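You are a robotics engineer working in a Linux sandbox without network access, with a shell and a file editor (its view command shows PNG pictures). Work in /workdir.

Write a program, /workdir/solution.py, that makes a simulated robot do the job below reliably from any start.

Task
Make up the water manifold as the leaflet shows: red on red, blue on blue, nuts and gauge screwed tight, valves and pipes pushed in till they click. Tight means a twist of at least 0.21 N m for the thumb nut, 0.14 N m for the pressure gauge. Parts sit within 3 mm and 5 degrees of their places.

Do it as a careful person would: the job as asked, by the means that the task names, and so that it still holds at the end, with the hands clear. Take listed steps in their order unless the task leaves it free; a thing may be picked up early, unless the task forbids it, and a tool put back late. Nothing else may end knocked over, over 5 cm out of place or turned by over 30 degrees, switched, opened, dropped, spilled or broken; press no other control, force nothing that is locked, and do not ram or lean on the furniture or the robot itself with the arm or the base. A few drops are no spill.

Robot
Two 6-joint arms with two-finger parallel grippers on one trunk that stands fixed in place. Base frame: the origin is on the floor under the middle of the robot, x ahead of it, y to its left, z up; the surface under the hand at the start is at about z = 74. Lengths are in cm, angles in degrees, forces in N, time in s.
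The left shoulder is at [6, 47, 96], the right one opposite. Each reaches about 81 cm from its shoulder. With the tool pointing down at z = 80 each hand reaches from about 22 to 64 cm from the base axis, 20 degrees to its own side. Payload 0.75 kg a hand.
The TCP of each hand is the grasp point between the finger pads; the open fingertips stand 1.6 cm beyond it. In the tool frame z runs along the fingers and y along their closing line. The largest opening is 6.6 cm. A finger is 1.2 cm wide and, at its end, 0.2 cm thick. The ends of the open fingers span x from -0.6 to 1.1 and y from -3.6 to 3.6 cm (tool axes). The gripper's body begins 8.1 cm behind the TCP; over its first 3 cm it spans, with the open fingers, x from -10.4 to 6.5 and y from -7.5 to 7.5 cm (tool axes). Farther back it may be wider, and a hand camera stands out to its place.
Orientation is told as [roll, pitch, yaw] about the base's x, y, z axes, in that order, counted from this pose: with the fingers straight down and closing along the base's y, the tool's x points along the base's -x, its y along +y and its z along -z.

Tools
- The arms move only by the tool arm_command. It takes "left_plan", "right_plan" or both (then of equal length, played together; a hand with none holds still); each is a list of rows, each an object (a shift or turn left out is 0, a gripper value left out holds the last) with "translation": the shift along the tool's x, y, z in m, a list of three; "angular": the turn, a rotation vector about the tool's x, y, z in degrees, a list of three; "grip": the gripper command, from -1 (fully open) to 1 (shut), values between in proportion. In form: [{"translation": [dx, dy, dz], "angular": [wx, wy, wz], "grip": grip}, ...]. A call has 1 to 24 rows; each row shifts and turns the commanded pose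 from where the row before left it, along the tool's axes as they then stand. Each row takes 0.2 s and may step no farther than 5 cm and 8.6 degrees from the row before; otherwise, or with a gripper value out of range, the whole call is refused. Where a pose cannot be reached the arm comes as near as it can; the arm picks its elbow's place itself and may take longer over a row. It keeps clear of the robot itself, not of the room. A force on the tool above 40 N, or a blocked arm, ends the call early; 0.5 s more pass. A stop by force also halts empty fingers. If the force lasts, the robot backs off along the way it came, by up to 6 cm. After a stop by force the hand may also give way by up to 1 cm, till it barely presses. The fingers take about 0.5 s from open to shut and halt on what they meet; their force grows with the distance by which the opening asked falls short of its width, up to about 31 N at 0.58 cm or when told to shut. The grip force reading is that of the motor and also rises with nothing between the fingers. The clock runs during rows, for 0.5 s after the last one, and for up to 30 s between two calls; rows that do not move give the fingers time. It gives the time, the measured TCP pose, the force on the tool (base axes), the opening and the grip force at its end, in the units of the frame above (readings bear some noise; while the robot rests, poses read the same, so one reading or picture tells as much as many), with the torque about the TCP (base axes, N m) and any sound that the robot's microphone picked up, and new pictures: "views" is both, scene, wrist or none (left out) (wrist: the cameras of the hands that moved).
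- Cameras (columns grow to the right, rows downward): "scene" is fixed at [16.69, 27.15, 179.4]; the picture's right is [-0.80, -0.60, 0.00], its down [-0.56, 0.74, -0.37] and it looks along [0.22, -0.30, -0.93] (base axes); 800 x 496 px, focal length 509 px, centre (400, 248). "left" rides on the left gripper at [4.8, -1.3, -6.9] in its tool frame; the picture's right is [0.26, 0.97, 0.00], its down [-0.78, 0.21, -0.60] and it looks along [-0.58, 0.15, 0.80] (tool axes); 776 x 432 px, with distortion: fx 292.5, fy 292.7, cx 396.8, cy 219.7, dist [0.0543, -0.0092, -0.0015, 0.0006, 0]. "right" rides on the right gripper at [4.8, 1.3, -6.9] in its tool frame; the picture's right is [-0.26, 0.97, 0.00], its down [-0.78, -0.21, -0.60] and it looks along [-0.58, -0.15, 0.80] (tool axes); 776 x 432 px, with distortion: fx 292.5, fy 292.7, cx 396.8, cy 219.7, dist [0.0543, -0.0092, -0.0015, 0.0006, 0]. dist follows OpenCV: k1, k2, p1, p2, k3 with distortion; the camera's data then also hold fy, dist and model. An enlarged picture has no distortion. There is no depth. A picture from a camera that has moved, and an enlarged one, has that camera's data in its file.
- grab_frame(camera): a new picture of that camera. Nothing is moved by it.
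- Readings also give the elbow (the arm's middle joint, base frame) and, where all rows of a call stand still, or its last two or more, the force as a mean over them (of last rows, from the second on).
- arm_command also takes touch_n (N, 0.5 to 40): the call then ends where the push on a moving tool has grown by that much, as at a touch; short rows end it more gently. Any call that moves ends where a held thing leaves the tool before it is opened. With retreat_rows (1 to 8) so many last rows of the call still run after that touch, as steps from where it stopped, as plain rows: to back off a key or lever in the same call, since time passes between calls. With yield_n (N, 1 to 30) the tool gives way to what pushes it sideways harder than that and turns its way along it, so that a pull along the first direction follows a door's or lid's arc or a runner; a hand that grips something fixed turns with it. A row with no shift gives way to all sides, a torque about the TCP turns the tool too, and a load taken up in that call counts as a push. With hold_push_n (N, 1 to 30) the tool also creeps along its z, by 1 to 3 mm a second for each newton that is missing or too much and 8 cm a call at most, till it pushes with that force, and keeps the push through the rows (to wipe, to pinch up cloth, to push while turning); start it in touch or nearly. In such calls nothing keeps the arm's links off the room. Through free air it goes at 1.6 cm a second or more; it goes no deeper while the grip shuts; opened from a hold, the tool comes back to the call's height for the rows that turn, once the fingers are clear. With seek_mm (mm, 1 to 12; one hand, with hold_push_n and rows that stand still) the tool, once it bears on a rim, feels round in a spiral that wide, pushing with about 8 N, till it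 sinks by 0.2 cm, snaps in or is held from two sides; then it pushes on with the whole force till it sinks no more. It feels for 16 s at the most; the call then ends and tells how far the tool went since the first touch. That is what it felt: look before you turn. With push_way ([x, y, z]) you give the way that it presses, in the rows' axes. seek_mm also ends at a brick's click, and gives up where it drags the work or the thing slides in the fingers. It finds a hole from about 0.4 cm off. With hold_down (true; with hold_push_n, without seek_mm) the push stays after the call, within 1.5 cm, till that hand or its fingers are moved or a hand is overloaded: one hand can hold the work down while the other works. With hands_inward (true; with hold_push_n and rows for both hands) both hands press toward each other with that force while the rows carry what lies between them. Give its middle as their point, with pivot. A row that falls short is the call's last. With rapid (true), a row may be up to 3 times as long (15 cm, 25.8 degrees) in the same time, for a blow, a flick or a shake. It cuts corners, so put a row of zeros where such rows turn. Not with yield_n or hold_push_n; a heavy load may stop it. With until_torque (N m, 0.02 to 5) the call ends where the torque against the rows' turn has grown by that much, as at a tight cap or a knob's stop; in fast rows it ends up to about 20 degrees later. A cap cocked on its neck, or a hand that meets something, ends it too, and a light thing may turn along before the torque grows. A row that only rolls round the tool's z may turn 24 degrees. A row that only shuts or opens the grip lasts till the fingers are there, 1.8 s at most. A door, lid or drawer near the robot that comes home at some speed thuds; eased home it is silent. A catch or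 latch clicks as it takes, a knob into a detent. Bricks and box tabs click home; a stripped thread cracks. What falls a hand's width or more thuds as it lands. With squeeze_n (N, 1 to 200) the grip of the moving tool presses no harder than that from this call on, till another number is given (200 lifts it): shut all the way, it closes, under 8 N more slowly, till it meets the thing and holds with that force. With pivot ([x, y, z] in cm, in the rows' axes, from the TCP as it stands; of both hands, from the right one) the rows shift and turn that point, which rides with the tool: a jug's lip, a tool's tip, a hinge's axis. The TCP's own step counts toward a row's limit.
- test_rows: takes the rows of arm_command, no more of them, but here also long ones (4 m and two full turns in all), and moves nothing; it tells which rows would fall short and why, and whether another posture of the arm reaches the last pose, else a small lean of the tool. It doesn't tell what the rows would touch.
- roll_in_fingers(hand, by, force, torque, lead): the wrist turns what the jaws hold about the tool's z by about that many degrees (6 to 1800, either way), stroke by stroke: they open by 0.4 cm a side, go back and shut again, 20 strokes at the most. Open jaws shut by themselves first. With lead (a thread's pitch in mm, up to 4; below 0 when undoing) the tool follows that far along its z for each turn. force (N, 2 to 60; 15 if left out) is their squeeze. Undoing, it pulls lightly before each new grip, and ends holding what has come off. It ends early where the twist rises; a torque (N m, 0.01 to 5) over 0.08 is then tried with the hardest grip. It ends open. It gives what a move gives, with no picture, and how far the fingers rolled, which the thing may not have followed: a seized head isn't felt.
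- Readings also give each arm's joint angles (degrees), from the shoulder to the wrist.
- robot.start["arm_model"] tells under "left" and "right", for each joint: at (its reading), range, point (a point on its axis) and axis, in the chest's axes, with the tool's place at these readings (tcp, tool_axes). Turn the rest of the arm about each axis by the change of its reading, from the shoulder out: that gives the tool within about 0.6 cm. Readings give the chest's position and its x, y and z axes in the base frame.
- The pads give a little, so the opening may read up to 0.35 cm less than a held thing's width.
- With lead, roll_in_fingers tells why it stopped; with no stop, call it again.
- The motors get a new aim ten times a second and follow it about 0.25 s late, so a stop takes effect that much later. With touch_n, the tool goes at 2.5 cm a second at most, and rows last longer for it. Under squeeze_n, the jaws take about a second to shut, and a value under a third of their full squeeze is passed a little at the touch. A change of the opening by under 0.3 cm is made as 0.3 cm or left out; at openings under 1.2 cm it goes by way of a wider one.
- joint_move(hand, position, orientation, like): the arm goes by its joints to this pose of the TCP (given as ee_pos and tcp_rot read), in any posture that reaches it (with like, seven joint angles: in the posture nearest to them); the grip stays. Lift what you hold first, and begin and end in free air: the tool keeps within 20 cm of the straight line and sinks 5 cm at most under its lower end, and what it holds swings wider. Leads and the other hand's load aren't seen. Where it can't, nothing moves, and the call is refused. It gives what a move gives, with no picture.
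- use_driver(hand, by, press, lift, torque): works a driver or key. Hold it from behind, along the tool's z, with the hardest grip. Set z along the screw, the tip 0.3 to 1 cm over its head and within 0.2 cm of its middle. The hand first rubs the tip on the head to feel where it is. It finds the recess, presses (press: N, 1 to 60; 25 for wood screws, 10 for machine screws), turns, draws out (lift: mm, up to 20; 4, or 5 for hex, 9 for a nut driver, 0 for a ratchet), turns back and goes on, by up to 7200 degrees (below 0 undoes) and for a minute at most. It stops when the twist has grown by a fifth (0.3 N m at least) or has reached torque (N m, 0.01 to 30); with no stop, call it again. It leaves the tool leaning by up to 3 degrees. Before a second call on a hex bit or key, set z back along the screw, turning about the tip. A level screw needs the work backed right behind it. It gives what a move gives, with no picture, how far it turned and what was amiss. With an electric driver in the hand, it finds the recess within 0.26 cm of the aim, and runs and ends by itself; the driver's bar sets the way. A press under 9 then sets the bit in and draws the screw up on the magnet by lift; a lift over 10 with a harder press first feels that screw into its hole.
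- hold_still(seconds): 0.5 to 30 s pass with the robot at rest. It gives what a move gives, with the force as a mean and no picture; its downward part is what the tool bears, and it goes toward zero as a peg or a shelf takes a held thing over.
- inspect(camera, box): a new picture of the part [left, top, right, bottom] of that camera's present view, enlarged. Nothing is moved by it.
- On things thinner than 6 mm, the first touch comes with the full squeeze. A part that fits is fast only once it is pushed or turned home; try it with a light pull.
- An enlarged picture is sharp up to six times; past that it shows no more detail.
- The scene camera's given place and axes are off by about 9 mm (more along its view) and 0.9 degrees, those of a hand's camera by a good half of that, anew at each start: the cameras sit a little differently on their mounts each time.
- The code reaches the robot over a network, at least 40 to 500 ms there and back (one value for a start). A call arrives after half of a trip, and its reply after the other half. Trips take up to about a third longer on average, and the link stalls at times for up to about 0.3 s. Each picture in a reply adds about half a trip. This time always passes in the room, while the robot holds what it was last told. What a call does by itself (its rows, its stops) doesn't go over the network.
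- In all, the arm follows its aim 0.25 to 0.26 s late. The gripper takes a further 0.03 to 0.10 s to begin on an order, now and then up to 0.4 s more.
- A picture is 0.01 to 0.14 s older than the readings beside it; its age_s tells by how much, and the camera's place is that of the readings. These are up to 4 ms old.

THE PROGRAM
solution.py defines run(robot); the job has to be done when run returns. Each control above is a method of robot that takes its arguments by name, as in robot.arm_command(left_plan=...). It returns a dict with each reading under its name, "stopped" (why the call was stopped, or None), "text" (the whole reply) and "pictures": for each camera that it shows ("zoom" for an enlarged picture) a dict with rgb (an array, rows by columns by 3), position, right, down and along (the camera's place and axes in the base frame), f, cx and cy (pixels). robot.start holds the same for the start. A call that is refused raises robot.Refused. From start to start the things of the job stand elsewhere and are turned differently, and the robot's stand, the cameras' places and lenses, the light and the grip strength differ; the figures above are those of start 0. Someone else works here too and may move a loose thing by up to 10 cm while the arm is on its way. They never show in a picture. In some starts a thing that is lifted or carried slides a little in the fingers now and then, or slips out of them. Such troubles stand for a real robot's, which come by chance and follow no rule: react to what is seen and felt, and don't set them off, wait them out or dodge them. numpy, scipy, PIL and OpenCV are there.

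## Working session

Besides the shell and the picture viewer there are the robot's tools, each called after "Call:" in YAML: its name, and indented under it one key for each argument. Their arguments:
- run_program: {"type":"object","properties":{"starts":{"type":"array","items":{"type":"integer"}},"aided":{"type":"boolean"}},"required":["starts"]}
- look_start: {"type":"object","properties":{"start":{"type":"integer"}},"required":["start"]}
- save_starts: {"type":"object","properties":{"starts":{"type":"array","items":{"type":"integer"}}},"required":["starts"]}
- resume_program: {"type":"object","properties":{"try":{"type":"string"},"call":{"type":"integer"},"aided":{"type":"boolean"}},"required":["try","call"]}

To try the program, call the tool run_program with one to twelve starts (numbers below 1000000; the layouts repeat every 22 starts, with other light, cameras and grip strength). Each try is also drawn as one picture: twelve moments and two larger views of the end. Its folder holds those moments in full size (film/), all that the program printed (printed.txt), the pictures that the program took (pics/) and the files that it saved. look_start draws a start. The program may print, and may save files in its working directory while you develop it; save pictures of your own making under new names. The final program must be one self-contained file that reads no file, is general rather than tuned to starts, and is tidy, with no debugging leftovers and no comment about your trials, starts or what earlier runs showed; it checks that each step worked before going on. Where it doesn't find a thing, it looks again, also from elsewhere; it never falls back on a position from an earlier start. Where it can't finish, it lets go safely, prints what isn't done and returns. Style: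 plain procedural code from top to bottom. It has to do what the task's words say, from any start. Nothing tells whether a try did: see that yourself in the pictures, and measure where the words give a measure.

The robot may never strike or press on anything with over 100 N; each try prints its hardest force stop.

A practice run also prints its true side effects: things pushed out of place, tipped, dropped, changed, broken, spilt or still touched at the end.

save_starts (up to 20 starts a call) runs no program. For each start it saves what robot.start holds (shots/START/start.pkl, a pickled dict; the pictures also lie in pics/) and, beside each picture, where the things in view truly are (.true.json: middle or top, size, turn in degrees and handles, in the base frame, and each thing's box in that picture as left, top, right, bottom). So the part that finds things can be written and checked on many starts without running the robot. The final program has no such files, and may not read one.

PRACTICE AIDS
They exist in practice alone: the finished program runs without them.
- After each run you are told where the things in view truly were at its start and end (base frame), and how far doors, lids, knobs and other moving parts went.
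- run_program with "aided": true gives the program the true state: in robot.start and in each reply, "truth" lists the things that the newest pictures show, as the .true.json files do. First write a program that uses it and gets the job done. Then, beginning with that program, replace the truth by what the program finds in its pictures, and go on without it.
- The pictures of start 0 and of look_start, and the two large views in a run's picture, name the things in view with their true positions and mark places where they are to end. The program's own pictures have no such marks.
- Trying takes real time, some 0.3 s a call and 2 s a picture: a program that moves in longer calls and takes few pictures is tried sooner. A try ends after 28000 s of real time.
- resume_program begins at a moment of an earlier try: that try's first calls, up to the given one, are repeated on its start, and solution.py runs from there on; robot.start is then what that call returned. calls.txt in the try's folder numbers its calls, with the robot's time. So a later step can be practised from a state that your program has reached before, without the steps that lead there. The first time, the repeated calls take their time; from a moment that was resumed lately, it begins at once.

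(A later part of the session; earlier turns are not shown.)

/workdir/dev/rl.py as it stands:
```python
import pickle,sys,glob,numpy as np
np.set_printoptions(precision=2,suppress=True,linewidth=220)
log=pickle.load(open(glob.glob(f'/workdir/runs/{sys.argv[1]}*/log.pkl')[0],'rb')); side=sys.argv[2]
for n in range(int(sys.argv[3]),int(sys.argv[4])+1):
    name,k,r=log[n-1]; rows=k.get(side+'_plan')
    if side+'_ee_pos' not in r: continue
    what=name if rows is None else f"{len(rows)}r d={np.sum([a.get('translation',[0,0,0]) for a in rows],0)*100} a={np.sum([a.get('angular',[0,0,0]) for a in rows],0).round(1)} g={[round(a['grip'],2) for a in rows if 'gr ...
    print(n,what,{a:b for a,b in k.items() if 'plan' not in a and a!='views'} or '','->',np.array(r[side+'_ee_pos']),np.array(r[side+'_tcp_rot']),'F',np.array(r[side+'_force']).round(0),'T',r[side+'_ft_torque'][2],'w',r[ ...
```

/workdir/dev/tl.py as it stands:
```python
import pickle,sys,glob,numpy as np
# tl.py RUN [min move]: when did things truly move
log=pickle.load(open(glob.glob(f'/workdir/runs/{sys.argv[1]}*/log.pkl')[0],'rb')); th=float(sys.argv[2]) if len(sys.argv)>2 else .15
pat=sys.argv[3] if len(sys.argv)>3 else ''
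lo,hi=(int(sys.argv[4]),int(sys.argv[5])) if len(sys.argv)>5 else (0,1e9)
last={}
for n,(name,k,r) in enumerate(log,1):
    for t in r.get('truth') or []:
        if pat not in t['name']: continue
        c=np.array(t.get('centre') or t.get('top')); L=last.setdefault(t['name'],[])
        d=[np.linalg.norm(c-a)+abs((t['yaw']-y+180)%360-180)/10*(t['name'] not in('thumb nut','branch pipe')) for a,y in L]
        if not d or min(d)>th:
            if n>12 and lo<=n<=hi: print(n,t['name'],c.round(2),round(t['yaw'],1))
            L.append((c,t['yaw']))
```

View /workdir/view/a.png

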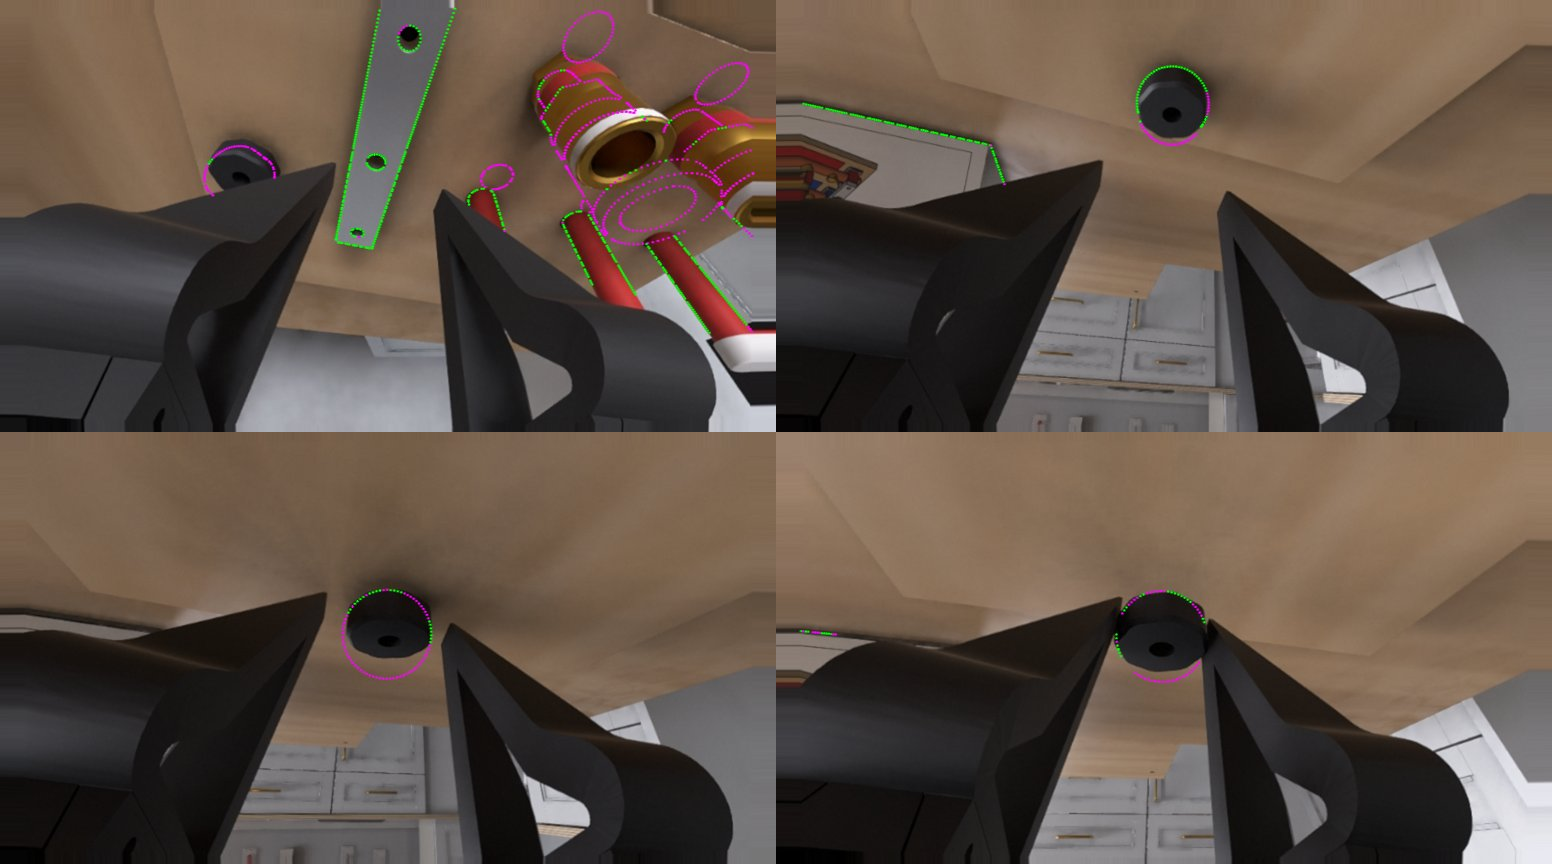

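```bash
cd /workdir && grep -v '  lag\|settle' runs/022_start23/debug.txt | awk -F'[# ]' '($2>=566 && $2<=591)' | grep -v 'check .* 0\.[789][0-9]$\|check .* 1.00$' | cut -c1-140 | head -30; python3 dev/tl.py 022_start23 0.3 'hot header' 1 700 | head; grep -v '  lag\|settle\|check' runs/022_start26/debug.txt | awk -F'[# ]' '($2>=116 && $2<=126)' | cut -c1-140; python3 dev/rl.py 022_start26 left 122 126 | cut -c1-200;  python3 dev/rl.py 022_start28 left 344 349 | cut -c1-200; grep -v '  lag\|check' runs/022_start30/debug.txt | awk -F'[# ]' '($2>=121 && $2<=129)' | cut -c1-140; ls runs/022_start23/pics | tail -12 | head -3;  ls runs/022_start23/v057*
```

```text
#566 1062s look 1002 0.90 [-0.02 -0.02  0.04 -0.05  0.05 -0.03]
#566 1062s   focus board 428 0.95 [ 0.01  0.06  0.    0.    0.   -0.1 ]
#566 1062s   focus header 215 0.90 [-0.06 -0.05  0.1  -0.37  0.29  0.21]
#566 1062s == put blue header False [-0.05  0.06  0.1   0.3   0.36  0.21]
#566 1062s == route red header left 0.47 [46.36 47.56 76.4 ] lean 10.00
#571 1080s look 696 0.23 [0. 0. 0. 0. 0. 0.]
#571 1080s   focus header 530 0.00 [ 0.01 -0.04  0.   -0.   -0.   -0.12]
#572 1081s look 629 0.81 [-0.01 -0.04  0.07 -0.12 -0.17  0.01]
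#572 1081s   focus header 482 0.79 [-1.02 -2.82  0.    0.    0.   -0.55]
#576 1085s look 696 0.22 [0. 0. 0. 0. 0. 0.]
#576 1085s   focus header 484 0.00 [-0.07 -0.21  0.   -0.    0.   -0.21]
#577 1086s look 616 0.34 [0. 0. 0. 0. 0. 0.]
#577 1086s   focus header 456 0.00 [ 1.1  -1.59  0.    0.    0.    2.08]
#577 1086s == SETBACK the red header is not where it was
#591 1095s check bar 0.41 40.44 0.44
#591 1095s check bar 10.52 44.74 0.57
#591 1095s check blue pipe 14.90 16.68 0.63
#591 1095s check blue pipe 10.19 18.52 0.65
#591 1095s trial red header True None 98.93 123.44 0.86 [44.65 45.64 78.69] [-0.    1.    0.02]
#591 1095s == survey; lost []
#591 1095s == SETBACK no way to carry the red header was found
569 hot header [46.8 43.6 79.4] -1.0
573 hot header [46.2 41.8 78.6] 2.0
#116 250s look 745 0.92 [ 0.02  0.01 -0.05 -0.06  0.02 -0.07]
#116 250s   focus board 355 0.96 [-0.05  0.03  0.    0.   -0.   -0.01]
#116 250s board costs 35.75 [[125. 123. 123. 123. 123. 131. 127. 125. 123. 123.]
#116 250s == board [35.33 17.27] 83.82 to [35.33 17.27] 83.82
#116 250s == route red header left 0.29 [45.52 57.63 76.4 ] lean 0.00
#119 260s look 572 0.91 [ 0.05 -0.12  0.06  0.12 -0.08  0.09]
#119 260s   focus header 420 0.94 [ 0.03 -0.    0.   -0.    0.   -0.05]
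#121 263s look 558 0.92 [ 0.01 -0.06  0.01  0.06 -0.02  0.05]
#121 263s   focus header 463 0.92 [ 0.03 -0.03  0.   -0.   -0.    0.  ]
#123 266s look 546 0.86 [ 0.   -0.04  0.02 -0.02 -0.12  0.06]
#123 266s   focus header 476 0.86 [-0.01 -0.03 -0.    0.   -0.    0.03]
#124 268s gripped 2.43 [ 0.08  0.03  0.19 -0.01 -0.27 -0.19]
#125 271s == arm_command stopped: stopped in row 4 (left hand): the held thing left the tool; the commanded pose is now the measured one hea
#126 272s look 236 0.75 [-0.   -0.05 -0.05  0.18  0.09 -0.11]
#126 272s == SETBACK the red header slipped out of the fingers
122 5r d=[ 0.06 -0.2   2.67] a=[ 0.1 -0.   0.3] g=[]  -> [46.54 56.55 79.92] [ 1.8 -2.  -2.5] F [ 2. -1.  4.] T -0.02 w 5.09
123 1r d=[0. 0. 0.] a=[-0.  0.  0.] g=[]  -> [46.54 56.55 79.92] [ 1.8 -2.  -2.5] F [ 2. -0.  6.] T -0.08 w 5.09
124 1r d=[0. 0. 0.] a=[-0.  0.  0.] g=[1.0] {'squeeze_n': 200} -> [46.57 56.55 79.9 ] [ 1.7 -2.1 -2.5] F [-2. -2.  6.] T 0.03 w 2.43
125 4r d=[-0.98  0.39 -3.46] a=[-0.8 -2.3  0. ] g=[]  -> [46.65 56.72 81.97] [ 1.8 -2.5 -2.6] F [-2. -1. -1.] T 0.01 w 0.0
126 1r d=[-0.  0. -0.] a=[-0. -0.  0.] g=[]  -> [46.65 56.72 81.97] [ 1.8 -2.5 -2.6] F [-3. -1. -0.] T 0.06 w 0.0
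344 1r d=[ 0. -0.  0.] a=[-0. -0.  0.] g=[]  -> [59.42 41.13 78.5 ] [ -0.7  20.1 -88.5] F [ 6. -2.  4.] T 0.15 w 3.84
345 2r d=[-0.13 -0.01  0.31] a=[-0.1 -0.1  0.1] g=[]  -> [59.35 41.16 78.08] [ -0.9  20.2 -88.4] F [1. 1. 4.] T 0.12 w 3.84
346 1r d=[0. 0. 0.] a=[-0.  0.  0.] g=[1.0] {'squeeze_n': 200} -> [59.38 41.16 78.03] [ -0.6  20.3 -88.7] F [18. -6.  8.] T 0.22 w 2.32
347 4r d=[ 1.16  0.94 -4.09] a=[-2.6 -0.7 -0.7] g=[]  -> [59.47 41.03 79.36] [ -0.8  20.2 -88.9] F [-0. -0. -8.] T -0.14 w 2.32
348 1r d=[ 0. -0.  0.] a=[ 0. -0. -0.] g=[]  -> [59.47 41.03 79.36] [ -0.8  20.2 -88.9] F [ 0.  1. -9.] T -0.12 w 2.32
349 20r d=[-22.76   2.25 -16.33] a=[-28.1   1.8  88.3] g=[]  -> [58.21 37.11 88.04] [  -0.9   19.4 -102.6] F [ 6. -1.  1.] T 0.02 w 0.0
#121 226s look 838 0.84 [-0.   -0.04 -0.01  0.04 -0.02 -0.01]
#121 226s   focus board 540 0.85 [ 0.   -0.02  0.    0.   -0.    0.  ]
#121 226s held 190 0.83 [ 0.    0.   -0.   -0.09  0.06 -0.01]
#121 226s aim 0.39
#122 227s   settle 0.09 [-0.05 -0.02 -0.15 -0.26  0.15  0.19]
#123 228s look 793 0.82 [-0.   -0.02 -0.   -0.   -0.05 -0.  ]
#123 228s   focus board 514 0.82 [ 0.    0.    0.    0.   -0.   -0.02]
#123 228s held 197 0.81 [-0.    0.   -0.    0.1  -0.01  0.02]
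#123 228s aim 0.08
#124 230s lower to 1.80 at 1.81 [-0.01  0.04  0.01  0.17  0.06  0.04] [ 0.08  1.38  0.19 -0.32  0.03  0.34]
#125 232s lower to -0.50 at 1.20 [ 0.17  0.14  1.69  0.41 -0.84 -0.22] [-0.08  3.11  0.62  0.23 -1.44 -0.17]
#128 235s look 952 0.73 [ 0.01 -0.03 -0.03  0.06 -0.03  0.05]
#128 235s   focus board 738 0.69 [-0.01  0.04  0.   -0.    0.    0.02]
#128 235s   focus bar 207 0.40 [-0.01  0.06  0.06 -0.03  0.04 -0.06]
#129 237s look 930 0.81 [-0.   -0.02 -0.01 -0.   -0.02  0.03]
#129 237s   focus board 709 0.81 [-0.   -0.03  0.   -0.   -0.    0.02]
#129 237s   focus bar 207 0.73 [ 0.12  0.1   1.28  0.21 -0.1  -0.04]
#129 237s == put bar False [ 0.09 -0.13  1.28 -0.12 -0.2  -0.04]
#129 237s == SETBACK the bar is not home
698_zoom.json
698_zoom.png
699_zoom.json
runs/022_start23/v0571.jpg
runs/022_start23/v0572.jpg
runs/022_start23/v0576.jpg
runs/022_start23/v0577.jpg
```

```bash
cd /workdir && wc -l src/*.py && cat src/a_*.py src/b_*.py src/c_*.py src/d_*.py
```

```text
    86 src/a_geom.py
    52 src/b_arm_model.py
   121 src/c_rays.py
   185 src/d_parts.py
   217 src/e_fit.py
    88 src/g_room.py
   351 src/h_hands.py
   281 src/i_plan.py
   354 src/j_skills.py
   289 src/k_find.py
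   141 src/l_board.py
   105 src/m_main.py
  2270 total
"""Assembles the water manifold of the leaflet with two arms.

Every part has a small solid model. The models are fitted to the edges in the pictures: in the scene camera to
find the parts, in the hand cameras to find where the hand and the part in it truly are. Lengths are in cm.
"""
from functools import cache
from itertools import product
from types import SimpleNamespace as Record

import cv2
import numpy as np
from numpy.linalg import inv as inverse, norm
from scipy.optimize import linear_sum_assignment
from scipy.spatial import ConvexHull
from scipy.spatial.transform import Rotation

# ---------------------------------------------------------------- poses

X, Y, Z = np.eye(3)


def unit(v):
    return np.asarray(v, float) / norm(v, axis=-1, keepdims=True)


def turn(vector):
    """Rotation matrix of a rotation vector in degrees."""
    return cv2.Rodrigues(np.radians(np.asarray(vector, float)))[0]


def turn_vector(rotation):
    return Rotation.from_matrix(rotation).as_rotvec(degrees=True)


def pose(position=(0, 0, 0), rotation=np.eye(3)):
    matrix = np.eye(4)
    matrix[:3, :3], matrix[:3, 3] = rotation, position
    return matrix


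def flat_pose(x, y, z, yaw=0.0):
    return pose((x, y, z), turn(Z * yaw))


def apply(matrix, points):
    return np.asarray(points) @ matrix[:3, :3].T + matrix[:3, 3]


def shifted(matrix, shift):
    return pose(matrix[:3, 3] + shift, matrix[:3, :3])


def twist_pose(twist):
    return pose(twist[:3], turn(twist[3:]))


def pose_twist(matrix):
    return np.r_[matrix[:3, 3], turn_vector(matrix[:3, :3])]


def about(frame, twist):
    """The move that shifts and turns things by a twist that is given in the frame's axes."""
    return frame @ twist_pose(twist) @ inverse(frame)


def azimuth_of(vector):
    return np.degrees(np.arctan2(vector[1], vector[0]))


def yaw_of(matrix):
    return azimuth_of(matrix[:, 0])


def wrap(angle, period=360.0):
    return (angle + period / 2) % period - period / 2


def angle_between(a, b):
    return np.degrees(np.arccos(np.clip(unit(a) @ unit(b), -1, 1)))


def gap(a, b):
    """Distance and angle between two poses."""
    return norm(a[:3, 3] - b[:3, 3]), norm(turn_vector(a[:3, :3].T @ b[:3, :3]))


# ---------------------------------------------------------------- the arm's geometry

TOOL_DOWN = np.diag([-1.0, 1.0, -1.0])
JOINT_LOW, JOINT_HIGH = np.array([-175, -104, 2, -175, -105, -175]), np.array([175, 70, 178, 175, 126, 175])
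UPPER_ARM, UPPER_BEND, FOREARM, HAND_LENGTH = 30.6, 11.3, 30.0, 20.0


def tool_rotation(azimuth, lean=0.0):
    """The tool pointing down, its camera behind it as seen along the azimuth, and its tip leaning that way."""
    return turn(Z * azimuth) @ turn(Y * -lean) @ TOOL_DOWN


def forward(shoulder, joints):
    """The tool's pose at these joint angles, and a point and the direction of each joint's axis."""
    frame, points, axes = pose(shoulder), [], []
    bends = joints + np.array([0, UPPER_BEND, -UPPER_BEND, 0, 0, 0])
    for axis, angle, length in zip((Z, Y, Y, Z, Y, Z), bends, (0, UPPER_ARM, FOREARM, 0, HAND_LENGTH, 0)):
        points.append(frame[:3, 3])
        axes.append(frame[:3, :3] @ axis)
        frame = frame @ pose(rotation=turn(axis * angle)) @ pose(Z * length)
    return frame, np.array(points), np.array(axes)


def jacobian(shoulder, joints):
    """The tool's shift and turn, in the base's axes, for one degree of each joint."""
    tool, points, axes = forward(shoulder, joints)
    return np.r_[np.radians(np.cross(axes, tool[:3, 3] - points)).T, axes.T]


def backward(shoulder, tools):
    """Joint angles (elbow up, wrist not flipped) for one tool pose or many, and the reach that is left."""
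    wrist = tools[..., :3, 3] - HAND_LENGTH * tools[..., :3, 2] - shoulder
    away = norm(wrist, axis=-1)
    waist = np.arctan2(wrist[..., 1], wrist[..., 0])
    elbow = np.arccos(np.clip((away ** 2 - UPPER_ARM ** 2 - FOREARM ** 2) / (2 * UPPER_ARM * FOREARM), -1, 1))
    upper = np.arccos(wrist[..., 2] / away) - np.arctan2(FOREARM * np.sin(elbow), UPPER_ARM + FOREARM * np.cos(elbow))
    forearm = Rotation.from_euler('ZY', np.stack([waist, upper + elbow], -1).reshape(-1, 2)).inv().as_matrix()
    rest = forearm.reshape(*waist.shape, 3, 3) @ tools[..., :3, :3]
    angles = np.stack([waist, upper, elbow, np.arctan2(rest[..., 1, 2], rest[..., 0, 2]),
                       np.arccos(np.clip(rest[..., 2, 2], -1, 1)), np.arctan2(rest[..., 2, 1], -rest[..., 2, 0])], -1)
    return np.degrees(angles) - np.array([0, UPPER_BEND, -UPPER_BEND, 0, 0, 0]), UPPER_ARM + FOREARM - away


def base_twist(start, end):
    """The shift and turn from one pose to another, in the base's axes."""
    return np.r_[end[:3, 3] - start[:3, 3], turn_vector(end[:3, :3] @ start[:3, :3].T)]


def twisted(matrix, twist):
    return pose(matrix[:3, 3] + twist[:3], turn(twist[3:]) @ matrix[:3, :3])


# ---------------------------------------------------------------- solid models

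WOOD, RED, BLUE, BRASS, COPPER, WHITE, BLACK, STEEL, HOLE, BORE, HAND, SILVER, PAPER, ANY = range(14)
ALONG_X, ALONG_Y = turn(Y * 90), turn(X * -90)


def lathe(profile, at=(0, 0, 0), axes=np.eye(3)):
    """A solid of revolution from rows (radius, height, material of the surface up to the next row)."""
    return 'lathe', pose(at, axes), profile


def prism(outline, bottom, top, material, at=(0, 0, 0), axes=np.eye(3), top_outline=None):
    low = np.c_[outline, [bottom] * len(outline)]
    high = np.c_[outline if top_outline is None else top_outline, [top] * len(outline)]
    return 'prism', pose(at, axes), (low, high, material)


def rectangle(x, y):
    return [(x[0], y[0]), (x[1], y[0]), (x[1], y[1]), (x[0], y[1])]


def box(x, y, z, material):
    return prism(rectangle(x, y), *z, material)


def polygon(sides, radius, phase=0.0):
    angles = np.radians(phase + np.arange(sides) * 360 / sides)
    return radius * np.c_[np.cos(angles), np.sin(angles)]


def steps(length, spacing=0.12):
    count = max(2, int(length / spacing + 0.37))
    return (np.arange(count) + 0.5) / count


def make_shape(solids):
    """Turns solids into surfaces for casting rays and into points along their sharp edges."""
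    bands, planes, materials, edges, corners = [], [], [], [np.zeros((0, 6))], []
    for kind, frame, data in solids:
        if kind == 'lathe':
            for (r0, z0, material), (r1, z1, _) in zip(data, data[1:]):
                bands.append([*frame[:3, 3], *frame[:3, 2], r0, z0, r1, z1 + 1e-4 * (z0 == z1), material])
            for radius, height, _ in data:
                corners += list(apply(frame, np.c_[polygon(4, radius * 1.42), [height] * 4]))
                if radius > 0:
                    angles = 2 * np.pi * steps(2 * np.pi * radius)
                    ring = np.c_[np.cos(angles), np.sin(angles), 0 * angles]
                    edges.append(np.c_[apply(frame, radius * ring + Z * height), np.cross(Z, ring) @ frame[:3, :3].T])
            continue
        low, high = apply(frame, data[0]), apply(frame, data[1])
        for starts, ends in ((low, np.roll(low, 1, 0)), (high, np.roll(high, 1, 0)), (low, high)):
            for a, b in zip(starts, ends):
                along = steps(norm(b - a))[:, None]
                edges.append(np.c_[a + along * (b - a), np.tile(unit(b - a), (len(along), 1))])
        planes.append(np.unique(ConvexHull(np.r_[low, high]).equations.round(5), axis=0))
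        materials.append(data[2])
        corners += [*low, *high]
    most = max([len(p) for p in planes], default=1)
    planes = np.array([np.resize(p, (most, 4)) for p in planes]).reshape(-1, most, 4)
    return Record(bands=np.array(bands).reshape(-1, 11), planes=planes, materials=np.array(materials, int),
                  edges=np.concatenate(edges), low=np.min(corners, 0), high=np.max(corners, 0))


def hit_shape(shape, eye, rays):
    """Distance to the first surface along each unit ray, in the shape's frame, and that surface's material."""
    distances = []
    if len(shape.bands):
        offset, axis = eye - shape.bands[:, :3], shape.bands[:, 3:6]
        r0, z0, r1, z1 = shape.bands[:, 6:10].T
        slope, height, climb = (r1 - r0) / (z1 - z0), (offset * axis).sum(1), rays @ axis.T
        radius = r0 + slope * (height - z0)
        a = 1 - climb ** 2 * (1 + slope ** 2)
        b = rays @ offset.T - climb * (height + slope * radius)
        root = np.sqrt(b * b - a * ((offset ** 2).sum(1) - height ** 2 - radius ** 2))
        both = np.stack([(-b - root) / a, (root - b) / a])
        level = height + both * climb
        distances.append(np.where((both > 0) & ((level - z0) * (level - z1) <= 0), both, np.inf).min(0))
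    if len(shape.planes):
        closing = np.einsum('kmi,ni->mnk', shape.planes[..., :3], rays, optimize=True)
        crossing = -(shape.planes[..., :3] @ eye + shape.planes[..., 3]).T[:, None] / closing
        enter = np.where(closing < 0, crossing, -np.inf).max(0)
        leave = np.where(closing >= 0, crossing, np.inf).min(0)
        distances.append(np.where((enter < leave) & (enter > 0), enter, np.inf))
    distances = np.concatenate(distances, 1)
    first = distances.argmin(1)
    return distances[np.arange(len(rays)), first], np.r_[shape.bands[:, 10].astype(int), shape.materials][first]


def cast(things, eye, rays):
    """Distance, material and index of the first thing along each unit ray from the eye."""
    distance, material, owner = np.full(len(rays), np.inf), np.full(len(rays), ANY), np.full(len(rays), -1)
    with np.errstate(divide='ignore', invalid='ignore'):
        for index, thing in enumerate(things):
            local_eye, local = apply(inverse(thing.pose), eye), thing.pose[:3, :3].T @ rays.T
            a, b = (thing.shape.low - local_eye)[:, None] / local, (thing.shape.high - local_eye)[:, None] / local
            enter, leave = np.minimum(a, b).max(0), np.maximum(a, b).min(0)
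            near = np.flatnonzero((enter <= leave) & (leave > 0) & (enter < distance))
            if len(near):
                found, surface = hit_shape(thing.shape, local_eye, local.T[near])
                nearer = found < distance[near]
                near = near[nearer]
                distance[near], material[near], owner[near] = found[nearer], surface[nearer], index
    return distance, material, owner


def outline_points(thing, eye):
    """Points and tangents along a thing's sharp edges and along the silhouettes of its cylinders."""
    local_eye, rows = apply(inverse(thing.pose), eye), [thing.shape.edges]
    for band in thing.shape.bands:
        centre, axis, (r0, z0, r1, z1) = band[:3], band[3:6], band[6:10]
        across = local_eye - centre - axis * ((local_eye - centre) @ axis)
        away = norm(across)
        if r0 == r1 and away > r0 * 1.05:
            along = (z0 + steps(abs(z1 - z0)) * (z1 - z0))[:, None] * axis + centre
            for side in (-1, 1):
                out = (across * r0 + side * np.sqrt(away ** 2 - r0 ** 2) * np.cross(axis, across)) / away ** 2
                rows.append(np.c_[along + r0 * out, np.tile(axis, (len(along), 1))])
    rows = np.concatenate(rows)
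    return apply(thing.pose, rows[:, :3]), rows[:, 3:] @ thing.pose[:3, :3].T


# ---------------------------------------------------------------- the kit and the hand

TABLE, TRAY_HEIGHT, BOARD_HEIGHT = 74.0, 2.4, 2.0
STUD_X, ROW_Y, STUD_TOP, BLOCK_HEIGHT = 12.8, 5.5, 8.7, 4.1
PORT_X, GAUGE_X, PORT_TOP, GAUGE_PORT_TOP, VALVE_TOP, SOCKET_DEPTH = (-2.9, 2.9, 8.7), -8.7, 6.0, 5.2, 7.6, 2.0
HANDLE_DIP = 16.0
SIDE = {RED: -1, BLUE: 1}
SUNK = {'valve': 2.0, 'pipe': 2.1, 'gauge': 1.0}
BASES = ('board', 'tray', 'leaflet')
TIGHT = {'nut': 0.21, 'gauge': 0.14}
NAMES = {RED: 'red ', BLUE: 'blue ', None: ''}


def socket(bottom, top, at=(0, 0, 0)):
    return lathe([(1.2, bottom, BRASS), (1.2, top - 0.55, SILVER), (1.27, top - 0.55, SILVER), (1.27, top - 0.12, SILVER),
                  (1.2, top - 0.12, BRASS), (1.2, top, BRASS), (0.95, top, BRASS), (0.8, top - 0.15, BORE),
                  (0.8, top - SOCKET_DEPTH, BORE), (0, top - SOCKET_DEPTH, BORE)], at)


def dark_hole(radius, x, y, top):
    return lathe([(radius, top + 0.01, HOLE), (0, top + 0.01, HOLE)], (x, y, 0))


def board_solids(_):
    top = BOARD_HEIGHT
    solids = [box((-16.5, 16.5), (-10, 10), (0, top), WOOD)]
    solids += [box((-10, 10), (side * 3.125, side * 7.875), (top, top + 0.02), colour) for colour, side in SIDE.items()]
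    for x in (-STUD_X, STUD_X):
        solids += [lathe([(0.35, top, ANY), (0.35, STUD_TOP - 1.35, STEEL), (0.38, STUD_TOP - 1.3, STEEL),
                          (0.38, STUD_TOP - 0.2, STEEL), (0.27, STUD_TOP, STEEL), (0, STUD_TOP, STEEL)], (x, 0, 0)),
                   prism(polygon(6, 0.68), top, top + 0.6, ANY, (x, 0, 0))]
        for y in (-ROW_Y, ROW_Y):
            for side in (-1, 1):
                solids += [box((x - 1.52, x + 1.52), (y + side * 1.67, y + side * 2.0), (top, top + 0.94), BLACK),
                           box((x + side * 1.18, x + side * 1.52), (y - 2.0, y + 2.0), (top, top + 0.94), BLACK)]
    return solids


def header_solids(colour):
    axis = (0, 0, 2.6)
    solids = [lathe([(1.2, -11.75, COPPER), (1.2, 11.75, COPPER)], axis, ALONG_X),
              lathe([(1.1, 13.85, colour), (1.1, 16.1, colour), (0, 16.1, colour)], axis, ALONG_X),
              prism(polygon(6, 1.25, 30), -14.7, -13.85, BRASS, axis, ALONG_X)]
    for x in (-STUD_X, STUD_X):
        solids += [box((x - 1.06, x + 1.06), (-1.55, 1.55), (0, BLOCK_HEIGHT), colour),
                   lathe([(0.3, BLOCK_HEIGHT, colour), (0.3, 4.6, colour), (0.15, 4.8, colour), (0, 4.8, colour)], (x, 0, 0))]
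    solids += [socket(3.2, PORT_TOP, (x, 0, 0)) for x in PORT_X]
    if colour == RED:
        return solids + [prism(polygon(6, 1.1, 30), 3.4, 5.1, BRASS, (GAUGE_X, 0, 0))]
    top = GAUGE_PORT_TOP
    return solids + [lathe([(1.07, 3.2, BRASS), (1.07, top, BRASS), (0.77, top, BRASS), (0.65, top - 0.12, BORE),
                            (0.65, top - 1.2, BORE), (0, top - 1.2, BORE)], (GAUGE_X, 0, 0))]


def valve_solids(colour):
    return [lathe([(0, 0, COPPER), (0.75, 0, COPPER), (0.75, 2.0, COPPER)]), prism(polygon(6, 1.2), 2.0, 3.2, BRASS),
            lathe([(1.2, 3.2, BRASS), (1.2, 3.64, colour), (1.2, 4.55, BRASS)]), socket(4.55, VALVE_TOP),
            box((-0.6, 0.6), (-2.42, -1.95), (2.68, 5.9), colour),
            lathe([(0.3, -1.95, BRASS), (0.3, -1.1, BRASS)], (0, 0, 3.9), ALONG_Y)]


def pipe_solids(colour):
    return [lathe([(0, 0, colour), (0.75, 0, colour), (0.75, 8.86, WHITE), (0.92, 8.86, WHITE), (0.92, 10, WHITE), (0, 10, WHITE)])]


def nut_solids(_):
    return [lathe([(0.42, 0, BRASS), (0.85, 0, BRASS), (0.85, 0.5, BLACK), (1.51, 0.5, BLACK), (1.51, 1.55, BLACK),
                   (1.39, 1.7, BLACK), (0, 1.7, BLACK)]), dark_hole(0.42, 0, 0, -0.02)]


def bar_solids(_):
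    holes = ((0.4, -ROW_Y), (0.46, 0), (0.4, ROW_Y))
    return [box((-1.2, 1.2), (-6.8, 6.8), (0, 1.2), STEEL)] + [dark_hole(r, 0, y, top) for r, y in holes for top in (-0.02, 1.2)]


def gauge_solids(_):
    return [lathe([(0, 0, BRASS), (0.58, 0, BRASS), (0.58, 1.0, BRASS), (0.8, 1.0, BRASS), (0.8, 2.2, BLACK),
                   (2.4, 2.2, BLACK), (2.4, 4.15, BLACK), (2.18, 4.25, WHITE), (0, 4.25, WHITE)])]


def tray_slots(colour):
    """Where a tray holds its parts, seen from its header's place: kind, pose, and whether it is a hole."""
    side, top = SIDE[colour], TRAY_HEIGHT
    slots = [('header', flat_pose(0, 0, top), False), ('bar', flat_pose(7.7, side * 11.5, top), False),
             ('nut', flat_pose(14, side * 9, top), False)]
    for x in (-12, -5.5, 1):
        slots += [('valve', flat_pose(x, side * 17, 0.4, -90), True), ('pipe', flat_pose(x, side * 10, 0.3), True)]
    return slots + [('gauge', flat_pose(14, side * 17, top - 1.0), True)] * (colour == BLUE)


def tray_solids(colour):
    holes = [dark_hole(0.65 if kind == 'gauge' else 0.85, *slot[:2, 3], TRAY_HEIGHT)
             for kind, slot, hole in tray_slots(colour) if hole]
    return [box((-16.2, 16.8), (SIDE[colour] * -2.7, SIDE[colour] * 20.2), (0, TRAY_HEIGHT), WOOD)] + holes


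def leaflet_solids(_):
    return [prism(rectangle((0, 19), (-21, 21)), 0, 26, PAPER, top_outline=rectangle((15.3, 15.6), (-21, 21)))]


def table_solids(_):
    return [box((20, 110), (-85, 85), (-3, 0), WOOD)]


# A finger's cross-sections from its tip back: z, its least and greatest x, and its inner and outer face.
FINGER = np.array([(1.6, -0.16, 0.82, 0, 0.15), (-3.2, -1.89, 1.82, 0.46, 2.1), (-3.8, -2.1, 2.2, 0.52, 2.2),
                   (-4.6, -2.4, 3.0, 0.6, 2.6), (-5.9, -2.7, 3.0, 0.7, 2.6), (-8.1, -2.3, 2.5, 0.7, 2.6)])
PAD = np.array([0.2, 0, 0.7])


def finger_solids(side, tip_material=HAND):
    outlines = [rectangle(row[1:3], side * row[3:]) for row in FINGER]
    return [prism(outlines[i], FINGER[i, 0], FINGER[i + 1, 0], HAND if i else tip_material, top_outline=outlines[i + 1])
            for i in range(len(FINGER) - 1)]


SOLIDS = {'board': board_solids, 'header': header_solids, 'valve': valve_solids, 'pipe': pipe_solids, 'nut': nut_solids,
          'bar': bar_solids, 'gauge': gauge_solids, 'tray': tray_solids, 'leaflet': leaflet_solids, 'table': table_solids,
          'finger': finger_solids, 'fingertip': lambda side: finger_solids(side, BLACK)}


@cache
def shape_of(kind, colour):
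    return make_shape(SOLIDS[kind](colour))


def make_thing(kind, colour=None, at=np.eye(4)):
    """A thing in the room. It rests on its base, if it has one, and moves with that."""
    return Record(kind=kind, colour=colour, shape=shape_of(kind, colour), pose=at, attitude=np.eye(3), base=None,
                  depth=0.0, seat=None, lost=False)


def name_of(thing):
    return NAMES[thing.colour] + thing.kind


def centre_of(thing):
    return apply(thing.pose, (thing.shape.low + thing.shape.high) / 2)


def root_of(thing):
    return thing if thing.base is None else root_of(thing.base)


def is_lost(thing):
    return thing.lost or (thing.base is not None and is_lost(thing.base))


def lift_off(thing):
    """Notes that a thing no longer rests where it did."""
    if thing.seat:
        thing.seat.part, thing.seat.fast, thing.seat.done = None, False, False
    thing.base, thing.seat = None, None


def lose(thing):
    lift_off(thing)
    thing.lost = True


def come_to_rest(part, place):
    """Notes on what a part rests, how deep in it, and which way up."""
    part.base, part.depth, part.attitude, part.seat = place.base, place.depth, part.pose[:3, :3], place.seat
    if place.seat:
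        place.seat.part = part


def rolled_down(at):
    """A lying valve's pose once it has rolled till its handle touches the ground."""
    dip = np.degrees(np.arctan2(at[2, 1], abs(at[2, 0])))
    return at @ flat_pose(0, 0, 0, np.copysign(1, at[2, 0]) * (dip - HANDLE_DIP))


def of_kind(job, kind):
    return [thing for thing in job.things if thing.kind == kind]


def index_of(things, thing):
    return next(index for index, other in enumerate(things) if other is thing)


def without(things, left_out):
    return [thing for thing in things if not any(thing is other for other in left_out)]
```

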